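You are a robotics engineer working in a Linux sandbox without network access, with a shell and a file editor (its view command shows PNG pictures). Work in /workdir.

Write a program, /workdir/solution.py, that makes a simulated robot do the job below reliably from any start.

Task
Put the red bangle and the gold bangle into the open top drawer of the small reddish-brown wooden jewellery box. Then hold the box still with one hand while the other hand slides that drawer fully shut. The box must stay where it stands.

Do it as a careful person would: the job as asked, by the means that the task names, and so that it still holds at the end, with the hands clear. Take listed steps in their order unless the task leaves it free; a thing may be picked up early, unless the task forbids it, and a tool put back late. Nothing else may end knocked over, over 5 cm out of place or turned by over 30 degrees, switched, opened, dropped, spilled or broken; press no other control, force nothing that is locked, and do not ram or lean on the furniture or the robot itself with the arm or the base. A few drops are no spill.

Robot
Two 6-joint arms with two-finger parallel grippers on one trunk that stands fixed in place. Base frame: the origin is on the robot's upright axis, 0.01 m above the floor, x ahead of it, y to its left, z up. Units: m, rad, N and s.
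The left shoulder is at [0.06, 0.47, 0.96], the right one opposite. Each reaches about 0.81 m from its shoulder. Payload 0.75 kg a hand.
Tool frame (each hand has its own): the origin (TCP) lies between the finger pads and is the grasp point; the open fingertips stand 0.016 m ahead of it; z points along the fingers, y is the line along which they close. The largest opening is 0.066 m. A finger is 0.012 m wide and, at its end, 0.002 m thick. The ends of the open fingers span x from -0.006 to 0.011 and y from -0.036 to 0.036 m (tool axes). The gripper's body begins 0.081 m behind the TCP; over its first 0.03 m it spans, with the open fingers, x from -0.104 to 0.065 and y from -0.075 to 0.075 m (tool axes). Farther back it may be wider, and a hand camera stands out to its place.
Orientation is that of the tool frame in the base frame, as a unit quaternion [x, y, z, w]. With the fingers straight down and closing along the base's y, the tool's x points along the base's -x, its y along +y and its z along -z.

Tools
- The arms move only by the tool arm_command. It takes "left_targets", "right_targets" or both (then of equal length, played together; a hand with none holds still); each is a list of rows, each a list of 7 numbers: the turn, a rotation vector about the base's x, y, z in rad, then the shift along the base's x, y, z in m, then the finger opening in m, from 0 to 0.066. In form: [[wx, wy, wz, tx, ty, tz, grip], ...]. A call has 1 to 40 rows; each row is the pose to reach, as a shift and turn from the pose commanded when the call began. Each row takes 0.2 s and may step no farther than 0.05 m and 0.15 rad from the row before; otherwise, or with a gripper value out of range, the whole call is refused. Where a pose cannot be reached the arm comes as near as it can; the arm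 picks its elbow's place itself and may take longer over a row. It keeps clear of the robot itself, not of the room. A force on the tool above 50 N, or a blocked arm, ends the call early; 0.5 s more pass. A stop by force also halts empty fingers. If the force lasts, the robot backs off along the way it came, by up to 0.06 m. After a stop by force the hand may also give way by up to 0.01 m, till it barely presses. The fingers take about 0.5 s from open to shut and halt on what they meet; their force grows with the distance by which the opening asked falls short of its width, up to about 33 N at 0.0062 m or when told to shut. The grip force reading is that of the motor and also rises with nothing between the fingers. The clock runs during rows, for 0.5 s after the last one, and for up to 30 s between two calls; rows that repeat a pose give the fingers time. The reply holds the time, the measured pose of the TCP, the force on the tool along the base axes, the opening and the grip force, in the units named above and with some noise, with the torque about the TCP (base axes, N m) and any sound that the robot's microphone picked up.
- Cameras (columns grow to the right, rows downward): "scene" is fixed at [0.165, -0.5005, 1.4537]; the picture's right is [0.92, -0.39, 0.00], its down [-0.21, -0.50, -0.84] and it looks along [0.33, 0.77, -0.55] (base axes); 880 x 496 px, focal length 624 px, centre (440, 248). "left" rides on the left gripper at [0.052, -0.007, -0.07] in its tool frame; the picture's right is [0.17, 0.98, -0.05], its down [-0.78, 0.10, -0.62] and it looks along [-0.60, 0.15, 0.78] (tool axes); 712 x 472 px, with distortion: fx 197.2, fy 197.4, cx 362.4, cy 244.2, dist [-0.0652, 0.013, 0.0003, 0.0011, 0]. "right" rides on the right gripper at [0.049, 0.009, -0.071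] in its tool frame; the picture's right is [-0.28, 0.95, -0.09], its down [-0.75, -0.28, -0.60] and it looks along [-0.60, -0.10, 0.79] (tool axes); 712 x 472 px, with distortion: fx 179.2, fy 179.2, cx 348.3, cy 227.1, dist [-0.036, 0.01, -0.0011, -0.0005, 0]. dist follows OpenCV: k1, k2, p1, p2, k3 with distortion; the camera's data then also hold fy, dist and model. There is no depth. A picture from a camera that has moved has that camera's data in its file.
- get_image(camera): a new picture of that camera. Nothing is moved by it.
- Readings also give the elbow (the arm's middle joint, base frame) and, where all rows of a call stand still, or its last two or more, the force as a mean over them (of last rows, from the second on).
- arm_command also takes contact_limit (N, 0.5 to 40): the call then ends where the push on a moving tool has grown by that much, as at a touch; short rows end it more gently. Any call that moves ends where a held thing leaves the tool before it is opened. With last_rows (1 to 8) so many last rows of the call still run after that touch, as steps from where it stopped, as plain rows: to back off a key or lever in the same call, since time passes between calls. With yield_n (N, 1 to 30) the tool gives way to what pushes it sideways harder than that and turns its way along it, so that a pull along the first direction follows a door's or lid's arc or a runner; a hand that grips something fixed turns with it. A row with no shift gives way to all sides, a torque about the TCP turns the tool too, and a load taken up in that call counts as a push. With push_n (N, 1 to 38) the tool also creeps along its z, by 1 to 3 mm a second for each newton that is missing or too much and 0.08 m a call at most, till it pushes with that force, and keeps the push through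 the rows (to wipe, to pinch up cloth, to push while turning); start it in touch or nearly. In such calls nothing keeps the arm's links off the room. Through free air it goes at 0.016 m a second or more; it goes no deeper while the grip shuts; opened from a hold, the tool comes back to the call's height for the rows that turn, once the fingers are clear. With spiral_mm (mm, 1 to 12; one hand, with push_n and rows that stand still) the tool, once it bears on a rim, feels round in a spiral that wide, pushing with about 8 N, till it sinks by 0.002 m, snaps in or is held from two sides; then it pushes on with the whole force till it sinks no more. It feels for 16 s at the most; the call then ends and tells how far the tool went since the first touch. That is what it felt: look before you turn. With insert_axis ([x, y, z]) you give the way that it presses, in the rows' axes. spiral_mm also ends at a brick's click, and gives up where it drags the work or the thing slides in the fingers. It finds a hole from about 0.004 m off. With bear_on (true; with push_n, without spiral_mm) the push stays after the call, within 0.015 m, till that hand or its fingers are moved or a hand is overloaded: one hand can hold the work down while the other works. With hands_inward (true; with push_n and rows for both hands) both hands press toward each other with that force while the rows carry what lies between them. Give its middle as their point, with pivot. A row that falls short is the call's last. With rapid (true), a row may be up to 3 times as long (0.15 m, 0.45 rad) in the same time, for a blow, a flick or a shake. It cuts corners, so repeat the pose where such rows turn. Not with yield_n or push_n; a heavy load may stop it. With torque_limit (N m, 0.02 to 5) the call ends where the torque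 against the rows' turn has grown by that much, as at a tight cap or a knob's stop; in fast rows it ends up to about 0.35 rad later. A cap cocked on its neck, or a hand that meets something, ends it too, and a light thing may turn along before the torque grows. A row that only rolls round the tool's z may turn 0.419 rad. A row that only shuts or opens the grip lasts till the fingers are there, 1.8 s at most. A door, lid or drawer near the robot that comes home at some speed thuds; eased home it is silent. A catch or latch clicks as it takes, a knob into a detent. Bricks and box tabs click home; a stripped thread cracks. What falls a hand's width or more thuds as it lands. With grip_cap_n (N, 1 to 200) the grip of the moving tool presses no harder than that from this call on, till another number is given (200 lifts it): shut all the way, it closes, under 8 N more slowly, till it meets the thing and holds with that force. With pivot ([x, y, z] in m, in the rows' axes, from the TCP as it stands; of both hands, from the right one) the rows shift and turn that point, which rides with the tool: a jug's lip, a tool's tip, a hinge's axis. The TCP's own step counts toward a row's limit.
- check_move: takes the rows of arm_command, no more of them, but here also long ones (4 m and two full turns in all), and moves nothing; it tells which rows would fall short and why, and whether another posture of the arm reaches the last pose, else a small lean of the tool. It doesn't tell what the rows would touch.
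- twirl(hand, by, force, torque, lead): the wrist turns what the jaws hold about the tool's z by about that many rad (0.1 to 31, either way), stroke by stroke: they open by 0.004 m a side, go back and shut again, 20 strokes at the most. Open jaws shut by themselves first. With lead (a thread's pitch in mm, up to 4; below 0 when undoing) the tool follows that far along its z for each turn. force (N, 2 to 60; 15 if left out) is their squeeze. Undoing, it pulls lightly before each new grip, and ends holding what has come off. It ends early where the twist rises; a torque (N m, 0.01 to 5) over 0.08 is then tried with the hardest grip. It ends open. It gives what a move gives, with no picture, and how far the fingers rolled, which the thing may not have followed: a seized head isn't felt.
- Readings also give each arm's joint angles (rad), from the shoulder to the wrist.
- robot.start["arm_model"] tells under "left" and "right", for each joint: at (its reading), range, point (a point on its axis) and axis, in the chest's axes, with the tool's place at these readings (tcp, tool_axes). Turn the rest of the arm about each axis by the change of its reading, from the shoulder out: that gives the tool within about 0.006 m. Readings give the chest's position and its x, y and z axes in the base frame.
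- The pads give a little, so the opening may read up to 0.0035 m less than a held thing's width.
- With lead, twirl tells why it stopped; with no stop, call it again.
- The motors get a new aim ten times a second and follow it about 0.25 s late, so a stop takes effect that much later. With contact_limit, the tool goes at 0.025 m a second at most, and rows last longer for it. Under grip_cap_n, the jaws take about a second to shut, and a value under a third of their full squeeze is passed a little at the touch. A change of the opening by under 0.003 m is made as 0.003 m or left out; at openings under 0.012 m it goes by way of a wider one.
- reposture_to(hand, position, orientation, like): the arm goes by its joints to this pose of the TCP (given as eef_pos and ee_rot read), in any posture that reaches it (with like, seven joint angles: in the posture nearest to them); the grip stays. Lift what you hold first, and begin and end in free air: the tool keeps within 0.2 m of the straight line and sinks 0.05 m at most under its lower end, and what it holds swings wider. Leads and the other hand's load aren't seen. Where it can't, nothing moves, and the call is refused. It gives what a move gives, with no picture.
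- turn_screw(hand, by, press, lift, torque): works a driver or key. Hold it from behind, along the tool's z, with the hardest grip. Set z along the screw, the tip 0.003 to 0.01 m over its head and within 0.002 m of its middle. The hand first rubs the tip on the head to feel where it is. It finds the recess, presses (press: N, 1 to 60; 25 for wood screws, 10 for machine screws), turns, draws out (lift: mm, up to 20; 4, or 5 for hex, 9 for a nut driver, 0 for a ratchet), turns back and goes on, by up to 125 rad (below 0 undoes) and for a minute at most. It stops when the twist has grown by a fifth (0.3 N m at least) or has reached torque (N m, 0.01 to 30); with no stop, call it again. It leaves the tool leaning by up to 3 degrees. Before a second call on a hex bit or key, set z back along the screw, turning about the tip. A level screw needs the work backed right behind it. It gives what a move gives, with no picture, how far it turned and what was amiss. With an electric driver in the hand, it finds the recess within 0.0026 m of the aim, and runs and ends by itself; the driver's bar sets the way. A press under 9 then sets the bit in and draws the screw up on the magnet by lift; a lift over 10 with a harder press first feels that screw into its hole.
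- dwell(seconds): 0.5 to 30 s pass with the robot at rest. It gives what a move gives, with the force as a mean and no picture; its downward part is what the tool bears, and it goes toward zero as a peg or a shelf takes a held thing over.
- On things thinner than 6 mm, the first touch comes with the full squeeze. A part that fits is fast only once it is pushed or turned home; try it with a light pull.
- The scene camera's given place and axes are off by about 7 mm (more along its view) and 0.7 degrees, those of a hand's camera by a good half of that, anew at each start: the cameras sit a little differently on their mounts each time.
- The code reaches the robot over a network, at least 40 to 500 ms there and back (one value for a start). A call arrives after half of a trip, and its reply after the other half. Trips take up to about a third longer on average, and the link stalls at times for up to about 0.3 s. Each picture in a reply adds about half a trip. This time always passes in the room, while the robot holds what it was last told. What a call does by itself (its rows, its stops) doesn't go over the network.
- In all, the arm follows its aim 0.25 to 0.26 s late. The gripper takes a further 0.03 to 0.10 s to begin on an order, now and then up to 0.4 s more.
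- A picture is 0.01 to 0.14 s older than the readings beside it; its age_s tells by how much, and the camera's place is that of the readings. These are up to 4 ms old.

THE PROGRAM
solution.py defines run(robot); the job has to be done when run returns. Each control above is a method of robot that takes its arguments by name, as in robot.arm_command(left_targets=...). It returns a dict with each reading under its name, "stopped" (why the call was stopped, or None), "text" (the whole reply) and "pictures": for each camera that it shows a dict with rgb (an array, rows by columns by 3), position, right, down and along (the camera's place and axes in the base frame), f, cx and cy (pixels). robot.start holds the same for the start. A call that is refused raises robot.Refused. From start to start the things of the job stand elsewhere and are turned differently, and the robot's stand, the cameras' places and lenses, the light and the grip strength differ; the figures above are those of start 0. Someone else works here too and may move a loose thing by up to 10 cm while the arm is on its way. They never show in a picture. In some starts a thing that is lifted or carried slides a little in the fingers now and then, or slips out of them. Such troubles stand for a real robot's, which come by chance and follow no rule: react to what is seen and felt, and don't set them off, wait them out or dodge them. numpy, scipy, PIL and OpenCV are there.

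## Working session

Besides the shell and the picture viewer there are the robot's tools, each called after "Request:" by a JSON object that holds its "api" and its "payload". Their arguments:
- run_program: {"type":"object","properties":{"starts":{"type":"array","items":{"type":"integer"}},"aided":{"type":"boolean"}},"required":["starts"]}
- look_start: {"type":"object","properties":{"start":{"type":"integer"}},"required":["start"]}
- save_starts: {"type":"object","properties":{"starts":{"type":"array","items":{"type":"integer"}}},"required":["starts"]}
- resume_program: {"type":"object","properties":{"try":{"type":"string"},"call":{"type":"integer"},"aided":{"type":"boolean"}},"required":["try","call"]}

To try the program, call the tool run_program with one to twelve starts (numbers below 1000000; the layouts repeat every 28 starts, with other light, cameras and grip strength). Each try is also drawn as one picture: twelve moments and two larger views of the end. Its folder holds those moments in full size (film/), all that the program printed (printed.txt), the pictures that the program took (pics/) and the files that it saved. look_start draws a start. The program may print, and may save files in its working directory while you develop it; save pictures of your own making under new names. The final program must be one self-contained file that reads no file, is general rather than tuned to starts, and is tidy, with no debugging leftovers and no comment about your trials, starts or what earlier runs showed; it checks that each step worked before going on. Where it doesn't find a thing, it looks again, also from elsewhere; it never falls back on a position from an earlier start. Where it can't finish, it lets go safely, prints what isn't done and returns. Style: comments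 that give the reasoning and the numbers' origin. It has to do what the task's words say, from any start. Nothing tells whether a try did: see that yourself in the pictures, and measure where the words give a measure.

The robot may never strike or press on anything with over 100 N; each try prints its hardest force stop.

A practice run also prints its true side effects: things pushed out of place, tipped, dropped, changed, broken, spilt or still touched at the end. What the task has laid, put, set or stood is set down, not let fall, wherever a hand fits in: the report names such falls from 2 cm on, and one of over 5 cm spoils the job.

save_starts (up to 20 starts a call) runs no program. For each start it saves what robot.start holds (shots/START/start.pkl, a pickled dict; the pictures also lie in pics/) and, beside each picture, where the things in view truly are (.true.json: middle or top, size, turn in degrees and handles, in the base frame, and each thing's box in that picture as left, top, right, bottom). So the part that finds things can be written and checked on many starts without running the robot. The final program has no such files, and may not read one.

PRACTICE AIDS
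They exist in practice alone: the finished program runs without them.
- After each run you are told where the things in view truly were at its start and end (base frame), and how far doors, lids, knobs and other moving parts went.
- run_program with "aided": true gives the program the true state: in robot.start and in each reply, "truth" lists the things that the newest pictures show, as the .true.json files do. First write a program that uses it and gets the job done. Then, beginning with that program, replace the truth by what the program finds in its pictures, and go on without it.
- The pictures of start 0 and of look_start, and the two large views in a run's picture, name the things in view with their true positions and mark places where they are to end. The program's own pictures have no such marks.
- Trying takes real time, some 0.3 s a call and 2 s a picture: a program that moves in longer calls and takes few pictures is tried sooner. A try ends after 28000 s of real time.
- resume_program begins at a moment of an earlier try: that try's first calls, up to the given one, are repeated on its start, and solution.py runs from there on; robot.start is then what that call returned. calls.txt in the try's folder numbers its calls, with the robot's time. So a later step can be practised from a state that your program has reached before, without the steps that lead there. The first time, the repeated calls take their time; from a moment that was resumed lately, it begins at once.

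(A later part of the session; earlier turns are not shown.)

```bash
cd /workdir && cat parts/p8_task.py
```

```text
# ---------------------------------------------------------------- the job

HOLD_FORCE = 11      # N on the box's top; a much harder press drags the box sideways
SHUT_WITHIN = 0.004  # what a close picture can tell of the drawer's travel
PADS_GIVE = 0.003    # fingers that close farther on the tube have it only by their very ends
NARROW = 0.084       # with less travel, a bangle has under 4 mm a side to pass into the drawer
SLID = 0.0015        # the fingers close by this much when the tube slides toward their ends


class Job:
    """The steps of the job. Each raises Failed if it did not work, and can be begun anew."""

    def __init__(self, robot):
        self.world = World(robot)
        self.arms = list(self.world.arms.values())
        self.looked_from = []
        self.lookouts = itertools.cycle([(0, None), *itertools.product((0.7, 0.3, 1.1), self.arms)])
        self.box_views = {arm: 0 for arm in self.arms}
        self.grasp = self.carried = None
        self.stowed = set()
        self.pulls, self.drawer_shut = 0, False

    # Getting about and looking

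    def travel(self, arm, goal, held=None):
        arm.follow(Planner(self.world, arm).route(goal, held), 0.025)

    def park(self, arm):
        arm.back_out()
        if norm(arm.joints - arm.home) > 0.2:
            self.travel(arm, arm.home)
        arm.regain_command()

    def look_at(self, arm, targets):
        self.park(self.world.other(arm))
        self.travel(arm, Planner(self.world, arm).viewpoint(targets, self.looked_from))
        view = self.world.look(arm.hand)
        self.looked_from.append(view.eye)
        self.box_views[arm] += view.shows_box
        return view

    def see_drawer(self, arm):
        """Looks how far the drawer stands out."""
        box = self.world.box
        face = box.world(grid((-0.1, 0.1), (-0.08, -0.06), KNOB_Z, 0.01) + box.pull)
        if not any(self.look_at(arm, face).shows_box for _ in range(3)):
            raise Failed("the drawer's front is not in sight")

    def nearest_arm(self, point):
        return min(self.arms, key=lambda arm: norm(arm.shoulder - point))

    def find_box(self):
        """With both hands at home, out of the scene camera's way, looks for the box; failing
        that, with each hand's camera turned toward the work in steps."""
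        world = self.world
        for arm in self.arms:
            arm.regain_command()
            arm.follow(np.linspace(arm.joints, arm.home, 200), 0.03)
        for heading, arm in itertools.islice(self.lookouts, 7):
            if arm:  # folded back, with the fingers pointing over the work
                lookout = (heading * arm.inward, -0.7, 1.9, 0, 0.75, 0)
                arm.follow(np.linspace(arm.joints, lookout, 200), 0.03)
            view = world.picture(arm.hand if arm else "scene")
            if world.search_box(view) and world.study(view).shows_box:
                return
        world.box = None
        raise Failed("the jewellery box is nowhere in sight")

    def survey(self):
        """Each hand looks at its side of the table, from a safe distance, until it has seen the
        box twice. That fixes the box's size and shows how each hand is bent."""
        for arm, radius in itertools.product(self.arms, (0.33, 0.22, 0.2, 0.2)):
            if self.box_views[arm] < 2:
                places = self.world.table_places(0.03)
                places = places[norm(places - self.world.box.origin) < radius]
                near = norm(places - arm.shoulder)
                self.look_at(arm, places[near < np.median(near)])
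        if not all(self.box_views.values()):
            self.clear_hands()
            self.world.box = None
            raise Failed("the hands' cameras don't show the box where it should be")

    def find_bangle(self, colour):
        """Where the bangle lies. If that isn't known, looks in turn at what is not yet seen."""
        world = self.world
        unseen = np.vstack([world.open_places(0.025), world.tray_places(0.04)[:3]])
        for _ in range(10):
            if colour in world.bangles or len(unseen) == 0:
                break
            spot = unseen[norm(unseen - world.box.world((0, -0.1, 0.08))).argmin()]
            view = self.look_at(self.nearest_arm(spot), unseen[norm(unseen - spot) < 0.2])
            missed = ~world.sees(view, unseen)[1] | (norm(unseen - view.eye) > 0.5)
            unseen = unseen[missed & (norm(unseen - spot) > 0.04)]
        if colour not in world.bangles:
            raise Failed(f"the {colour} bangle is nowhere in sight")
        return world.bangles[colour]

    # The bangles

    def slot_wishes(self, colour):
        """The cost of each slot for this bangle: it is to leave the other one a good place."""
        world = self.world
        other = next((ring for name, ring in world.bangles.items() if name != colour), None)
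        if other is None:
            return slot_costs() + 2 * (SLOTS[:, 0] == 0)
        if world.in_tray(other):
            return slot_costs(world.box.local(other.centre)[0])
        left_over = {x: plan_transfer(world, other, slot_costs(x))[0] for x in set(SLOTS[:, 0])}
        return slot_costs() + [min(left_over[x], 20) + (x == 0) for x in SLOTS[:, 0]]

    def approach(self, colour, grasp):
        """Brings the open fingers just above the bangle, looking twice on the way. Returns
        False if it no longer lies there."""
        world, arm, planned = self.world, grasp.arm, self.world.bangles[colour]
        self.park(world.other(arm))
        arm.grip = PINCH_OPEN
        self.travel(arm, arm.solve(grasp.position + grasp.way_out, grasp.axes))
        for height in (1.3 * SKIM, STANDOFF):
            del world.bangles[colour]
            seen = world.look(arm.hand).bangles.get(colour)
            if seen is None or norm(seen.centre - planned.centre) > 0.015:
                arm.back_out()
                return False
            grasp.position = seen.centre - grasp.axes @ grasp.held.centre
            arm.glide(grasp.position + height * UP, grasp.axes)
        return True

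    def sink_and_close(self, arm, level, opening, press=0.0):
        height = (fingertip(arm) - self.world.box.world(level * UP))[2]
        went = arm.touch_down(max(height, 0), 0.015)
        if went is None or went < height - 0.012:
            raise Failed("the fingertips did not meet the table")
        arm.set_grip(opening, press)

    def pinch(self, colour, grasp):
        """Takes the tube as deep as can be, with the fingertips on the table, and lifts it."""
        world, arm = self.world, grasp.arm
        level = world.box.level_under(grasp.position)
        for press in (0.003, 0.006, 0.009):
            self.sink_and_close(arm, level, NEARLY_SHUT)
            self.sink_and_close(arm, level, 0, press)
            if not arm.holds_tube or arm.opening > 2 * TUBE_RADIUS * world.box.scale - PADS_GIVE:
                break
        self.check_grip(arm, colour)
        self.grasp, self.carried, width = grasp, colour, arm.opening
        world.touched(arm, fingertip(arm), level)
        grasp.position = arm.pose()[0]
        self.see_held(grasp, shift=0.003, tilt=0.02)  # it still lies flat
        arm.back_out(lift=STANDOFF)
        self.check_grip(arm, colour)
        if arm.opening < width - SLID:
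            raise Failed(f"the {colour} bangle slides in the fingers")

    @staticmethod
    def check_grip(arm, colour):
        if not arm.holds_tube:
            raise Failed(f"the fingers don't hold the {colour} bangle")

    def see_held(self, grasp, shift, tilt):
        """Notes how the bangle sits in the fingers. Returns whether the box was seen as well."""
        view = self.world.picture(grasp.arm.hand)
        self.world.measure_box(view)
        position, axes = grasp.arm.pose()
        ring = Ring(position + axes @ grasp.held.centre, axes @ grasp.held.axes)
        ring, score, _ = refine_ring(view, self.world.box, ring, fingertip(grasp.arm), shift, tilt)
        if score > 0.4:
            grasp.held = Ring((ring.centre - position) @ axes, axes.T @ ring.axes)
        return view.shows_box

    def lay_down(self, path, axes):
        """Lowers the held bangle along the path until it touches, lets go and backs out."""
        arm = self.grasp.arm
        for position in path[:-1]:
            arm.glide(position, axes, step=0.008)
        gap = arm.pose()[0][2] - path[-1][2]
        went = arm.touch_down(gap, 0.02, firmness=0.0015)
        if went is None or went < gap - 0.012:
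            raise Failed("the bangle did not come to rest where it should")
        arm.set_grip(NEARLY_SHUT)
        self.world.expected[self.carried] = placed(*arm.pose(), self.grasp.held.centre)[0]
        self.grasp = None
        arm.back_out(lift=0.016)

    def put_in(self, colour, grasp, wishes):
        """Carries the bangle over the drawer, looks at both from there, and lays it in."""
        arm = grasp.arm
        for look in range(4):
            sure = look > 0 and self.see_held(grasp, shift=0.0015, tilt=0.1)
            self.check_grip(arm, colour)
            _, path, axes = Planner(self.world, arm).best_set_down(grasp.held, wishes, arm.joints)
            if path is None:
                raise Failed(f"the {colour} bangle cannot go into the drawer as it is held")
            above = arm.solve(path[0], axes)
            if sure and norm((above - arm.joints) * LEVER) < 0.1:
                break
            self.travel(arm, above, grasp.held)
        if not sure and not self.world.look("scene").shows_box:
            raise Failed("the box is not seen where it should be")
        self.lay_down(path, axes)

    def put_on_table(self, grasp):
        """Lays the held bangle down, with the hand in the pose of this grasp."""
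        arm = grasp.arm
        arm.back_out()
        self.travel(arm, arm.solve(grasp.position + grasp.way_out, grasp.axes), grasp.held)
        self.lay_down([grasp.position + height * UP for height in (SKIM, 0)], grasp.axes)

    def stow(self, colour):
        """Goes on until a picture shows this bangle in the drawer."""
        world = self.world
        for _ in range(6):
            ring = self.find_bangle(colour)
            if world.in_tray(ring):
                self.stowed.add(colour)
                return
            if world.box.travel < NARROW and self.pulls < 2:
                self.draw_out()
            wishes = self.slot_wishes(colour)
            grasp, elsewhere = plan_transfer(world, ring, wishes)[1], None
            if grasp is None:
                _, grasp, elsewhere = plan_relay(world, ring, wishes)
            if grasp is None:
                del world.bangles[colour]  # a new look may show it better
                raise Failed(f"no hand can take the {colour} bangle to the drawer")
            if not self.approach(colour, grasp):
                continue
            del world.bangles[colour]
            self.pinch(colour, grasp)
            if elsewhere:
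                self.put_on_table(elsewhere)
            else:
                self.put_in(colour, grasp, wishes)
            world.loosen(BOX, NUDGED)
            world.look(grasp.arm.hand)
            world.loosen(BOX, DRAGGED)
            self.see_drawer(grasp.arm)
        raise Failed(f"the hand did not get hold of the {colour} bangle")

    # The drawer

    def bring_to(self, arm, point, axes, way):
        """Brings the shut fingertips just before a point of the box, by a look from close by.
        Returns the gap that is left."""
        def before(distance):
            return touching_at(self.world.box.world(point), axes, way) - distance * way

        arm.grip = 0
        self.travel(arm, arm.solve(before(0.03), axes))
        self.world.measure_box(self.world.picture(arm.hand))
        arm.glide(before(STANDOFF), axes)
        return (before(0) - arm.pose()[0]) @ way

    def draw_out(self):
        """Gives a drawer that has slid in its room back: presses on its floor and pulls."""
        world = self.world
        self.pulls += 1
        arm, point, axes = plan_pull(world)
        self.park(world.other(arm))
        gap = self.bring_to(arm, point, axes, -UP)
        if arm.touch_down(gap, 0.012, firmness=0.008, force=HOLD_FORCE) is None:
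            raise Failed("the fingertips did not meet the drawer's floor")
        arm.drag(world.box.shift_to(FULL_TRAVEL))
        arm.back_out(lift=STANDOFF)
        world.drawer_moved(FULL_TRAVEL - 0.005)  # the soft arm falls short by about this much
        world.loosen(BOX, DRAGGED)
        self.see_drawer(arm)

    @staticmethod
    def push_home(arm, way, stroke):
        """Pushes until the drawer stops, about `stroke` ahead, or a knob's length earlier if the
        fingers bear on that. Short steps at the end ease it home and keep the push on the shut
        drawer to a few newtons."""
        near = max(stroke - 0.024, 0)
        depths = np.r_[np.linspace(0, near, 2 + int(near / 0.012))[1:-1],
                       np.arange(near, stroke + 0.03, 0.0015)]
        pushes, firmness = [], [0]
        for went, stuck, push in arm.creep(way, depths):
            # A soft arm shows the stop by lagging, a stiff one by the force it reads.
            pushes.append(push)
            firmness.append(stuck / 0.004 + (push - np.median(pushes[-9:])) / 6.5)
            # Where the stop is due, half as much will do: on a slippery top, 4 N more than the
            # drawer takes can slide the box along with the holding hand.
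            needed = 1 - ramp(went, stroke - 0.006, stroke) / 2
            stopped = went > near and np.mean(firmness[-2:]) > needed
            if stopped or stuck > 0.012 or went > stroke + 0.007:
                return

    def shut_drawer(self):
        """One hand presses on the box's top while the other pushes; then a look at the front."""
        world = self.world
        (holder, top, hold_axes), (pusher, front, push_axes) = plan_closing(world)
        self.park(pusher)
        gap = self.bring_to(holder, top, hold_axes, -UP)
        way = world.box.axes[:, 1]
        stroke = self.bring_to(pusher, front, push_axes, way) + world.box.travel * world.box.scale
        if holder.touch_down(gap, 0.012, firmness=0.008, force=HOLD_FORCE) is None:
            raise Failed("the holding hand did not meet the box's top")
        start = pusher.pose()[0]
        try:
            self.push_home(pusher, way, stroke)
        finally:
            left = (stroke - (pusher.pose()[0] - start) @ way) / world.box.scale
            world.drawer_moved(np.clip(left, 0, world.box.travel))
        pusher.back_out()
        self.see_drawer(pusher)
        self.drawer_shut = world.box.travel < SHUT_WITHIN
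        if not self.drawer_shut:
            raise Failed("the drawer is not seen to be shut")

    # All of it

    def clear_hands(self):
        """Lays back what is held and brings both hands home."""
        if self.grasp and self.grasp.arm.holds_tube:
            self.put_on_table(self.grasp)
        self.grasp = None
        for arm in self.arms:
            if arm.grip == 0 and arm.opening > 0.002:  # shut on something that isn't a bangle
                arm.set_grip(PINCH_OPEN)
            arm.back_out()
        for arm in self.arms:
            self.park(arm)

    def go_on(self):
        """Does whatever is not yet done."""
        world = self.world
        if world.box:  # a step has failed, so things may have moved
            self.clear_hands()
            world.loosen(BOX, 4 * NUDGED)
        if not world.box or not world.look("scene").shows_box:
            self.find_box()
            self.box_views = dict.fromkeys(self.arms, 0)
        self.survey()
        for colour in COLOURS:
            if colour not in self.stowed:
                self.stow(colour)
        if not self.drawer_shut:
            self.shut_drawer()
        self.clear_hands()

    def undone(self):
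        return ([f"the {colour} bangle is not in the drawer" for colour in COLOURS
                 if colour not in self.stowed] + ["the drawer is not shut"] * (not self.drawer_shut))


def run(robot):
    job = Job(robot)
    for step in [job.go_on] * 8 + [job.clear_hands] * 3:
        try:
            step()
            break
        except (Failed, robot.Refused) as trouble:
            print("Trouble:", trouble)
    print("Not done: " + "; ".join(job.undone()) if job.undone() else "Done.")
```

```bash
cd /workdir && cat parts/p1_base.py parts/p5_arm.py; cat dev/build.sh dev/hooks.py dev/ov.sh dev/lg.sh
```

```text
"""Put two bangles into the open top drawer of a jewellery box, hold the box, shut the drawer.

Seeing.   A block model of the box is fitted to the edges in every picture. One Kalman filter
          holds the box's pose and size together with the pose errors of the three cameras, so
          each picture of the box also tells where that hand truly is. Bangles are found as
          rings on the plane on which the box stands.
Planning. Grasps, set-downs, viewpoints and the two closing poses are chosen among sampled
          poses by reach and by clearance from the box, the table, the other arm and all
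          places that were not seen to be empty.
Moving.   The arms are soft and their joints have play, and the force reading is mostly
          friction. So the play is taken up joint by joint, and a touch is known by the
          measured position no longer following the command.
"""
import functools
import itertools
from dataclasses import dataclass

import cv2
import numpy as np
from scipy import ndimage
from scipy.sparse import csgraph
from scipy.spatial import KDTree
from scipy.spatial.transform import Rotation

HANDS = ("left", "right")
UP = np.array([0.0, 0.0, 1.0])


class Failed(Exception):
    """A step did not work; the text says which."""


# ---------------------------------------------------------------- small geometry

def turn(vector):
    """Rotation matrix (or matrices) of a rotation vector (or vectors)."""
    return Rotation.from_rotvec(vector).as_matrix()


def turn_of(matrix):
    return Rotation.from_matrix(matrix).as_rotvec()


def about(axis, angle):
    """Rotation about the axis "x", "y" or "z"; the angle may be an array."""
    return turn(np.multiply.outer(angle, np.eye(3)["xyz".index(axis)]))


def turned(axes, vectors):
    """Each vector turned by its own matrix."""
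    return np.einsum("...ij,...j->...i", axes, vectors)


def placed(position, axes, points):
    """The same points carried to one pose or to many."""
    return position[..., None, :] + points @ np.swapaxes(axes, -1, -2)


def norm(vectors):
    return np.sqrt(np.einsum("...i,...i->...", vectors, vectors))


def unit(vectors):
    return vectors / (norm(vectors)[..., None] + 1e-12)


def ramp(value, zero, one):
    """0 at `zero`, 1 at `one`, straight in between and level beyond."""
    return np.clip((value - zero) / (one - zero), 0.0, 1.0)


def first(items):
    return items[0]


def combinations(*choices):
    """All combinations of the choices, as one array per choice."""
    return np.array(list(itertools.product(*choices)), float).T


def circle(count):
    """Unit vectors round the z axis."""
    angle = np.arange(count) * 2 * np.pi / count
    return np.stack([np.cos(angle), np.sin(angle), np.zeros(count)], -1)


def block_distance(points, low, high):
    """Distance of points from an upright block, below zero inside it."""
    x, y, z = (np.maximum(low[i] - points[..., i], points[..., i] - high[i]) for i in range(3))
    outside = np.sqrt(np.maximum(x, 0) ** 2 + np.maximum(y, 0) ** 2 + np.maximum(z, 0) ** 2)
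    return outside + np.minimum(np.maximum(np.maximum(x, y), z), 0)


def block_entry(eye, points, low, high):
    """For each point and block: the share of the way from the eye at which the line of sight
    enters the block, infinite if it never does."""
    enter, leave = -np.inf, np.inf
    for i in range(3):
        way = points[:, i, None] - eye[i] + 1e-12
        one, two = (low[:, i] - eye[i]) / way, (high[:, i] - eye[i]) / way
        enter = np.maximum(enter, np.minimum(one, two))
        leave = np.minimum(leave, np.maximum(one, two))
    return np.where((enter < leave) & (enter > 0), enter, np.inf)


# ---------------------------------------------------------------- the arms

# Joints, from the shoulder out: heading, lean of the upper arm, bend of the elbow, roll of the
# forearm, pitch of the wrist, twist of the hand. Each trails its command by its play and droops
# by its sag. Both were fitted to commands and readings: rad, and rad per metre of reach.
PLAY = np.array([(0.004, 0.006, 0.006, 0.004, 0.005, 0.004), (0, 0.03, 0, 0, 0, 0)])
SAG = np.array([(0, -0.002, 0.004, 0, 0, 0), (0, 0.058, 0.01, 0, 0, 0)])
# Plans keep this far from the joints' stops, so that corrections and the above have room.
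RESERVE = np.array([0.1, 0.04, 0.12, 0.15, 0.05, 0.04])


class Arm:
    """One arm: its geometry, where it truly is, and moves that allow for its softness."""

    def __init__(self, robot, readings, hand):
        self.robot, self.readings, self.hand = robot, readings, hand
        model = readings["arm_model"][hand]
        points = np.array([model["point"][i] for i in (1, 3, 5)] + [model["tcp"]])
        links = np.diff(points, axis=0)
        self.shoulder = points[0] + readings["chest position"]
        self.lengths = norm(links)
        # The left arm mirrors the right. The upper arm has a kink, so a reading of zero at the
        # elbow is not a straight arm. The third reading belongs to no joint.
        mirror = np.sign(model["axis"][0][2])
        kink = model["at"][3] - np.arccos(unit(links[0]) @ unit(links[1]))
        self.signs = np.array([mirror, 1, 1, mirror, 1, mirror])
        self.zero = np.array([0, kink, -kink, 0, 0, 0])
        self.stops = np.delete(model["range"], 2, 0).T + self.zero + [[0.02], [-0.02]]
        # One posture only: elbow up, wrist bent down, neither of them quite straight.
        self.stops[0, [2, 4]] = 0.12, 0.1
        self.joint_error, self.tool_error = np.zeros(6), np.zeros(6)
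        self.command, self.command_known = self.joints, False
        self.side, self.bias = np.zeros(6), np.zeros(6)
        self.grip, self.trail, self.held_up_at = WIDE_OPEN, [], []
        position, axes = self.forward(self.joints)[:2]
        self.camera = Camera(readings["pictures"][hand])
        self.eye = (self.camera.position - position) @ axes
        self.eye_axes = axes.T @ self.camera.axes
        # At home the arm is over the robot's own stand, the hand as high as it starts.
        self.inward = -np.sign(self.shoulder[1])
        self.home = np.array([1.3 * self.inward, -0.2, 1.44, 0, 1.9, 0])

    @property
    def joints(self):
        return np.delete(self.readings[self.hand + "_joint angles"], 2) * self.signs + self.zero

    @property
    def opening(self):
        return self.readings[self.hand + "_opening"]

    @property
    def holds_tube(self):
        return self.grip == 0 and 0.002 < self.opening < 0.013  # it is 8 mm thick; the pads give

    def forward(self, joints):
        """The tool's position and axes, the elbow and the wrist, as the robot reckons them."""
        heading, lean, bend, roll, pitch, twist = np.moveaxis(joints, -1, 0)
        upper = about("z", heading) @ about("y", lean)
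        fore = upper @ about("y", bend)
        axes = fore @ about("z", roll) @ about("y", pitch) @ about("z", twist)
        elbow = self.shoulder + self.lengths[0] * upper[..., 2]
        wrist = elbow + self.lengths[1] * fore[..., 2]
        return wrist + self.lengths[2] * axes[..., 2], axes, elbow, wrist

    def pose(self, joints=None):
        """Where the tool truly is, by the errors that pictures and touches have shown."""
        joints = self.joints if joints is None else joints
        position, axes = self.forward(joints + self.joint_error)[:2]
        return position + axes @ self.tool_error[3:], axes @ turn(self.tool_error[:3])

    def solve(self, position, axes):
        """The joints for a true pose. Out of reach, the elbow comes out straight."""
        axes = axes @ turn(-self.tool_error[:3])
        wrist = position - axes @ (self.tool_error[3:] + self.lengths[2] * UP) - self.shoulder
        x, y, z = np.moveaxis(wrist, -1, 0)
        upper, fore = self.lengths[:2]
        bend = np.arccos(np.clip((norm(wrist) ** 2 - upper ** 2 - fore ** 2) / (2 * upper * fore),
                                 -1, 1))
        heading = np.arctan2(y, x)
        lean = (np.arctan2(np.hypot(x, y), z)
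                - np.arctan2(fore * np.sin(bend), upper + fore * np.cos(bend)))
        rest = about("y", -lean - bend) @ about("z", -heading) @ axes
        return np.stack([heading, lean, bend, np.arctan2(rest[..., 1, 2], rest[..., 0, 2]),
                         np.arccos(np.clip(rest[..., 2, 2], -1, 1)),
                         np.arctan2(rest[..., 2, 1], -rest[..., 2, 0])], -1) - self.joint_error

    def heading_to(self, points):
        return np.arctan2(points[..., 1] - self.shoulder[1], points[..., 0] - self.shoulder[0])

    def outline(self, opening):
        return hand_outline(opening, tuple(self.eye))

    def parts(self):
        """The convex parts of the hand and then of the two links, where they are now."""
        position, axes, elbow, wrist = self.forward(self.joints)
        corners = 0.035 * combinations((-1, 1), (-1, 1), (-1, 1)).T
        return ([placed(position, axes, part) for part in self.outline(self.opening)]
                + [np.vstack([end + corners, elbow + corners]) for end in (self.shoulder, wrist)])

    def send(self, rows):
        held = self.holds_tube
        reply = self.robot.arm_command(**{self.hand + "_targets": np.asarray(rows).tolist()})
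        self.readings.update(reply)
        trouble = reply["stopped"] or next((key for key in reply if "out of reach" in key), None)
        if trouble:
            self.command, self.command_known = self.joints + self.lead(self.joints), False
            if held and not self.holds_tube:
                raise Failed(f"the bangle slipped out of the {self.hand} hand")
            self.held_up_at.append(self.joints)
            raise Failed(f"the {self.hand} arm stopped: {trouble}")

    def set_grip(self, opening, press=0.0):
        """Eases off what the fingertips touch, so that they can slide, and moves them. The
        command stays `press` metres too low."""
        position, axes = self.pose()
        self.follow(self.solve(position - press * UP, axes)[None], 0.012, touching=True)
        self.grip = opening
        self.send([[0, 0, 0, 0, 0, 0, opening]])

    def regain_command(self):
        """Rows count from the commanded pose, which no reading tells. At the start and after a
        stop it is set anew, in free air, by the one call that takes an absolute pose."""
        if self.command_known:
            return
        position, axes = self.forward(self.joints)[:2]
        command = self.joints
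        try:
            self.readings.update(self.robot.reposture_to(
                hand=self.hand, position=position.tolist(),
                orientation=Rotation.from_matrix(axes).as_quat().tolist(),
                like=self.readings[self.hand + "_joint angles"]))
        except self.robot.Refused:
            return  # the estimate is a centimetre off at most, and `follow` learns that
        self.command, self.command_known, self.bias = command, True, np.zeros(6)

    def lead(self, joints):
        """How far the command must lie from the joints for them to come to rest there."""
        reach = self.lengths[:2] @ np.sin([joints[1], joints[1] + joints[2]])
        return (1, abs(reach)) @ PLAY * self.side - (1, reach) @ SAG + self.bias

    def follow(self, path, step, touching=False):
        """Runs through closely spaced joint poses, `step` metres a row."""
        commands = [self.command]
        for joints, change in zip(path, np.diff(path, axis=0, prepend=path[:1])):
            # A joint that turns back has its play taken up within its first 0.006 rad.
            self.side = np.clip(self.side + change / 0.003, -1, 1)
            commands.append(np.clip(joints + self.lead(joints), *self.stops))
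        position, axes = self.forward(np.array(commands))[:2]
        turning = norm(turn_of(axes[1:] @ np.swapaxes(axes[:-1], 1, 2)))
        rows = np.maximum(norm(np.diff(position, axis=0)) / step, turning / 0.12) + 1e-9
        rows = np.r_[0, np.cumsum(rows)]
        even = np.linspace(0, rows[-1], 2 + int(rows[-1]))[1:]
        commands = np.stack([np.interp(even, rows, joint) for joint in np.transpose(commands)], 1)
        # 24 rows of 0.12 rad stay under the half turn at which a rotation vector flips.
        for part in np.array_split(commands, 1 + (len(commands) - 1) // 24):
            start, start_axes = self.forward(self.command)[:2]
            position, axes = self.forward(part)[:2]
            self.send(np.c_[turn_of(axes @ start_axes.T), position - start,
                            np.full(len(part), self.grip)])
            self.command = part[-1]
        if not touching:
            lag = self.command - self.lead(self.joints) - self.joints
            if norm(self.pose(self.joints + lag)[0] - self.pose()[0]) > 0.03:
                raise Failed(f"something holds the {self.hand} arm back")
            self.bias = np.clip(self.bias + 0.6 * lag, -0.03, 0.03)

    def line(self, start, position, axes):
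        """Joint poses along the straight line from the joints `start` to a pose."""
        here, here_axes = self.pose(start)
        twist = turn_of(axes @ here_axes.T)
        share = np.linspace(0, 1, 3 + int(norm(position - here) / 0.001 + norm(twist) / 0.005))
        return self.solve(here + np.outer(share, position - here),
                          turn(np.outer(share, twist)) @ here_axes)

    def glide(self, position, axes, step=0.012):
        """Goes straight to a pose through free air, and corrects what is left over."""
        self.trail.append(self.joints)
        bias = self.bias
        for allowed in (0.003, 0.0045, 0.0055):
            self.follow(self.line(self.joints, position, axes), step)
            if norm(self.pose()[0] - position) < allowed:
                return
        self.bias = bias
        self.held_up_at.append(self.joints)
        raise Failed(f"something is in the {self.hand} hand's way")

    def drag(self, shift):
        """Shifts the hand and keeps up its press."""
        aim = self.command - self.lead(self.joints)
        position, axes = self.pose(aim)
        self.follow(self.line(aim, position + shift, axes), 0.003, touching=True)

    def back_out(self, lift=0.0):
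        """Rises by `lift`, then retraces the short moves that led into a tight spot."""
        stations, self.trail = self.trail[::-1], []
        if lift:
            position, axes = self.pose()
            stations = [self.solve(position + lift * UP, axes)] + [
                joints for joints in stations if self.pose(joints)[0][2] > position[2] + lift]
        if stations:
            self.follow(np.vstack([self.line(one, *self.pose(two))
                                   for one, two in zip([self.joints] + stations, stations)]), 0.01)

    def creep(self, way, depths):
        """Commands the hand to these depths along `way`, one by one. After each it yields how far
        the hand has truly gone, how long it has been stuck (m), and the force read against it."""
        self.trail.append(self.joints)
        start, axes = self.pose()
        aim, went, stuck = self.joints, 0.0, 0.0
        for depth, step in zip(depths, np.diff(depths, prepend=0)):
            path = self.line(aim, start + way * depth, axes)
            self.follow(path, 0.006, touching=True)
            aim, gain = path[-1], (self.pose()[0] - start) @ way - went
            went += gain
            stuck = max(stuck + 0.75 * step - gain, 0)  # in free air this drains away again
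            yield went, stuck, -way @ self.readings[self.hand + "_wrist_force"]

    def touch_down(self, gap, beyond, firmness=0.003, force=-np.inf):
        """Sinks until the hand rests on what is expected `gap` below, and the force read has
        grown by `force`. Returns how far it sank, or None if it met nothing."""
        pushes = []
        for went, stuck, push in self.creep(-UP, np.arange(0.003, gap + beyond + 0.05, 0.003)):
            pushes.append(push)
            # Each millimetre stuck presses with about 1 N, at full stretch with 0.25 N.
            pressing = push - np.median(pushes[:3]) > force or stuck > 0.028
            # Friction too stalls the arm for a moment, so a stop that comes early has to last.
            if pressing and stuck > firmness + 0.004 * (went < gap - 0.006):
                return went
            if went > gap + beyond:
                break
        return None


#!/bin/bash
cd /workdir
if [ "$1" = final ]; then cat parts/p*.py > solution.py; else cat parts/p*.py dev/hooks.py > solution.py; fi
python -B -c "import solution" && wc -l solution.py


# ======== development instrumentation (not part of the final program)
import pickle as _pk, time as _time, traceback as _tb, copy as _copy, functools as _ft
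_LOG = []; _TXT = []; _S = {'n': 0, 't': 0, 'truth': {}, 'depth': 0}
def _say(*a): _TXT.append('%3d %5.1f ' % (_S['n'], _S['t']) + ' '.join(str(x) for x in a))
def _f(v, k=1000, d=0): return '[' + ' '.join(('%.' + str(d) + 'f') % (x * k) for x in np.ravel(v)) + ']'
def _truebox():
    T = _S['truth']
    if 'jewelry chest' not in T or 'jewelry chest top drawer' not in T: return None
    b, d = T['jewelry chest'], T['jewelry chest top drawer']
    k = sum(b['size']) / (.197 + .146 + .191)
    if 'yaw0' not in _S:
        h = np.array(d['handles'][0]) - b['centre']; _S['yaw0'] = (np.arctan2(h[0], -h[1]) - np.radians(b['yaw'])) / 2
    return np.array([*b['centre'][:2], b['foot_top_z'][0], np.radians(b['yaw']) + _S['yaw0'], k, d['now'] / k])
def _note(r):
    for t in r.get('truth') or []: _S['truth'][t['name']] = t
    if r.get('truth'): _S['bangles'] = [t for t in r['truth'] if t['name'] == 'bangle']
class _Spy:
    def __init__(s, r): s._r = r; s.start = r.start; s.Refused = r.Refused; _note(r.start); _LOG.append((0, 'start', {}, s._strip(r.start)))
    def _strip(s, r):
        r = dict(r); r['pictures'] = {k: {a: b for a, b in p.items() if a != 'rgb'} for k, p in r.get('pictures', {}).items()}; return r
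    def __getattr__(s, name):
        def call(**k):
            _S['n'] += 1
            try: r = getattr(s._r, name)(**k)
            except s.Refused as e: _say('REFUSED', name, e); raise
            _S['t'] = r.get('time', _S['t']); _note(r); _LOG.append((_S['n'], name, k, s._strip(r)))
            odd = [x for x in r if not x.startswith(('left_', 'right_', 'chest')) and 'allow a turn' not in x and not x.startswith('stop') and x not in ('stopped', 'text', 'time', 'pictures', 'truth')]
            if r.get('stopped') or odd and name != 'get_image': _say('!!', name, r.get('stopped'), {x: r[x] for x in odd})
            return r
        return call
def _wrap(cls, name, after=None, before=None):
    old = getattr(cls, name)
    @_ft.wraps(old)
    def new(*a, **k):
        n0 = _S['n']
        if before: before(*a, **k)
        out = old(*a, **k)
        _S['calls'] = _S['n'] - n0
        if after: after(out, *a, **k)
        return out
    setattr(cls, name, new)
def _force(a): return _f(a.readings[a.hand + '_wrist_force'], 1)
_fit = fit_box
def fit_box(*a):
    _S['fit'] = _fit(*a); return _S['fit']
_among = rings_among
def rings_among(view, box, *a):
    out = _among(view, box, *a)
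    _say('   rings', *['%s %.2f/%.2f' % (_f(box.local(r.centre)), s, c) for r, s, c in out if s > .4]); return out
def _mb(out, w, view):
    tb = _truebox(); f = _S['fit']
    _say('view', view.name, 'ok' if view.shows_box else 'NO', '%.2f' % f[2], f[3], 'boxerr', _f((w.state[0] - (0 if tb is None else tb)) * [1e3, 1e3, 1e3, 57.3, 100, 1e3], 1, 1),
         'cam', _f(view.error * ([57.3] * 3 + [1e3] * 3), 1, 1), 'true bangles', *[_f(w.box.local(np.array(t['centre']))) + 't%d' % t['tilt'] for t in _S.get('bangles', [])])
    _LOG.append((_S['n'], 'view', {'name': view.name}, dict(state=w.state.copy(), error=view.error, fit=f, ok=view.shows_box, pivot=view.pivot, cam=(view.position, view.axes), frame=view.frame, mask=cv2.imencode('.png', view.robot_mask)[1], tb=tb, bangles=_S.get('bangles'), joints={h: a.joints for h, a in w.arms.items()}, opening={h: a.opening for h, a in w.arms.items()})))
_wrap(World, 'measure_box', _mb)
_wrap(World, 'touched', None, lambda w, a, p, h: _say('touched gap %.1f' % (1e3 * (p[2] - w.box.world(h * UP)[2]))))
def _fo(out, a, path, *r, **k):
    _LOG.append((_S['n'], 'follow', {'hand': a.hand, **k}, dict(aim=path[-1], first=path[0], joints=a.joints, command=a.command, side=a.side.copy(), bias=a.bias.copy())))
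    _S.setdefault('errs', []).append(_f(a.pose()[0] - a.pose(path[-1])[0]) + (_force(a) if k.get('touching') else ''))
def _errs(): return ''.join(_S.pop('errs', []))
_wrap(Arm, 'follow', _fo)
_wrap(Arm, 'glide', lambda o, a, p, *r, **k: _say('  glide', a.hand, _errs(), 'F', _force(a)))
_wrap(Arm, 'touch_down', lambda o, a, e, *r, **k: _say('  feel', a.hand, 'exp %.1f' % (e * 1e3), 'went', o and '%.1f' % (o * 1e3), _errs()))
_wrap(Arm, 'set_grip', lambda o, a, g, *r, **k: _say('  grip', a.hand, g, a.opening, a.readings[a.hand + '_finger_force']))
_wrap(Job, 'travel', lambda o, j, a, *r, **k: _say('  travel', a.hand, _errs(), 'q', _f(a.joints, 1, 2), 'bias', _f(a.bias), 'open', a.opening))
def _sh0(j, g, **k): _S['held0'] = g.held
def _sh(o, j, g, **k):
    a = g.arm; p, R = a.pose(); b = j.world.box; held = _S['held0']; o = g.held
    _say('held', _f(held.centre, d=1), '->', _f(o.centre, d=1), 'tilt %.0f' % np.degrees(np.arccos(np.clip(o.axes[:, 2] @ held.axes[:, 2], -1, 1))), 'at', _f(b.local(p + R @ o.centre)), 'score %.2f/%.2f' % _S['ref'][1:], 'open', a.opening)
    _LOG.append((_S['n'], 'held', {}, dict(centre=p + R @ o.centre, axes=R @ o.axes, prior=(p + R @ held.centre, R @ held.axes), pose=(p, R))))
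_creep = Arm.creep
def _cr(a, way, depths):
    for x in _creep(a, way, depths):
        _S['errs'].pop(); _S['errs'].append('%.1f/%.1f/%.0f ' % (x[0] * 1e3, x[1] * 1e3, x[2])); yield x
Arm.creep = _cr
_ph = Job.push_home
def _push(a, way, stroke):
    _ph(a, way, stroke); _say('  push', a.hand, '%.1f' % (stroke * 1e3), _errs())
Job.push_home = staticmethod(_push)
_wrap(Arm, 'back_out', lambda o, a, **k: _S['calls'] and _say('  back', a.hand, _errs(), 'open', a.opening))
_wrap(Job, 'approach', None, lambda j, c, g: _say('plan', c, g.arm.hand, 'cost %.1f' % g.cost, 'up', _f(g.held.axes[:, 2], 1, 2), 'out', _f(g.way_out)))
_wrap(Job, 'lay_down', None, lambda j, path, axes: _say('lay', 'tilt %.0f' % np.degrees(np.arccos(-axes[2, 2])), 'tip %.0f' % np.degrees(np.arccos(min(1, (axes @ j.grasp.held.axes)[2, 2]))), _f(j.world.box.local(path[-1] + axes @ j.grasp.held.centre))))
_ff = fit_fingers
def fit_fingers(*a):
    out = _ff(*a); _say('   fingers', _f(out[0][3:], d=1), '%.2f' % out[1]); return out
_ref = refine_ring
def refine_ring(*a, **k):
    _S['ref'] = _ref(*a, **k); return _S['ref']
_wrap(Job, 'see_held', _sh, _sh0)
for _n in ('find_box', 'pinch', 'put_in', 'put_on_table', 'draw_out', 'shut_drawer', 'clear_hands'):
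    _wrap(Job, _n, None, (lambda n: lambda j, *a, **k: _say('==', n, *[x for x in a if isinstance(x, str)]))(_n))
_print = print
def print(*a): _say('PRINT', *a)
_run = run
def run(robot):
    t0, c0 = _time.time(), _time.process_time()
    try: _run(_Spy(robot))
    except Exception: print(_tb.format_exc()[-900:])
    _say('real %.0f cpu %.0f' % (_time.time() - t0, _time.process_time() - c0))
    open('log.txt', 'w').write('\n'.join(_TXT) + '\n'); _pk.dump(_LOG, open('log.pkl', 'wb'))
#!/bin/bash
for d in /workdir/runs/$1_start*; do r=$(basename $d); echo "$r: $(W=130 /workdir/dev/lg.sh $r | grep 'PRINT\|!!\|REFUSED' | sed 's/PRINT //; s/Trouble: //' | tr '\n' '|')"; done
#!/bin/bash
# usage: lg.sh run [from [to]]
awk -v a=${2:-0} -v b=${3:-9999} '/^ *[0-9]+ +[0-9.]+ /{n=$1} n>=a && n<=b' /workdir/runs/$1/log.txt | grep -v 'rings$' | grep -v '^  *[~^]*$' | grep -v 'in new$\|out = old' | sed 's/true bangles/T/; s/  */ /g' | cut -c1-${W:-210}
```

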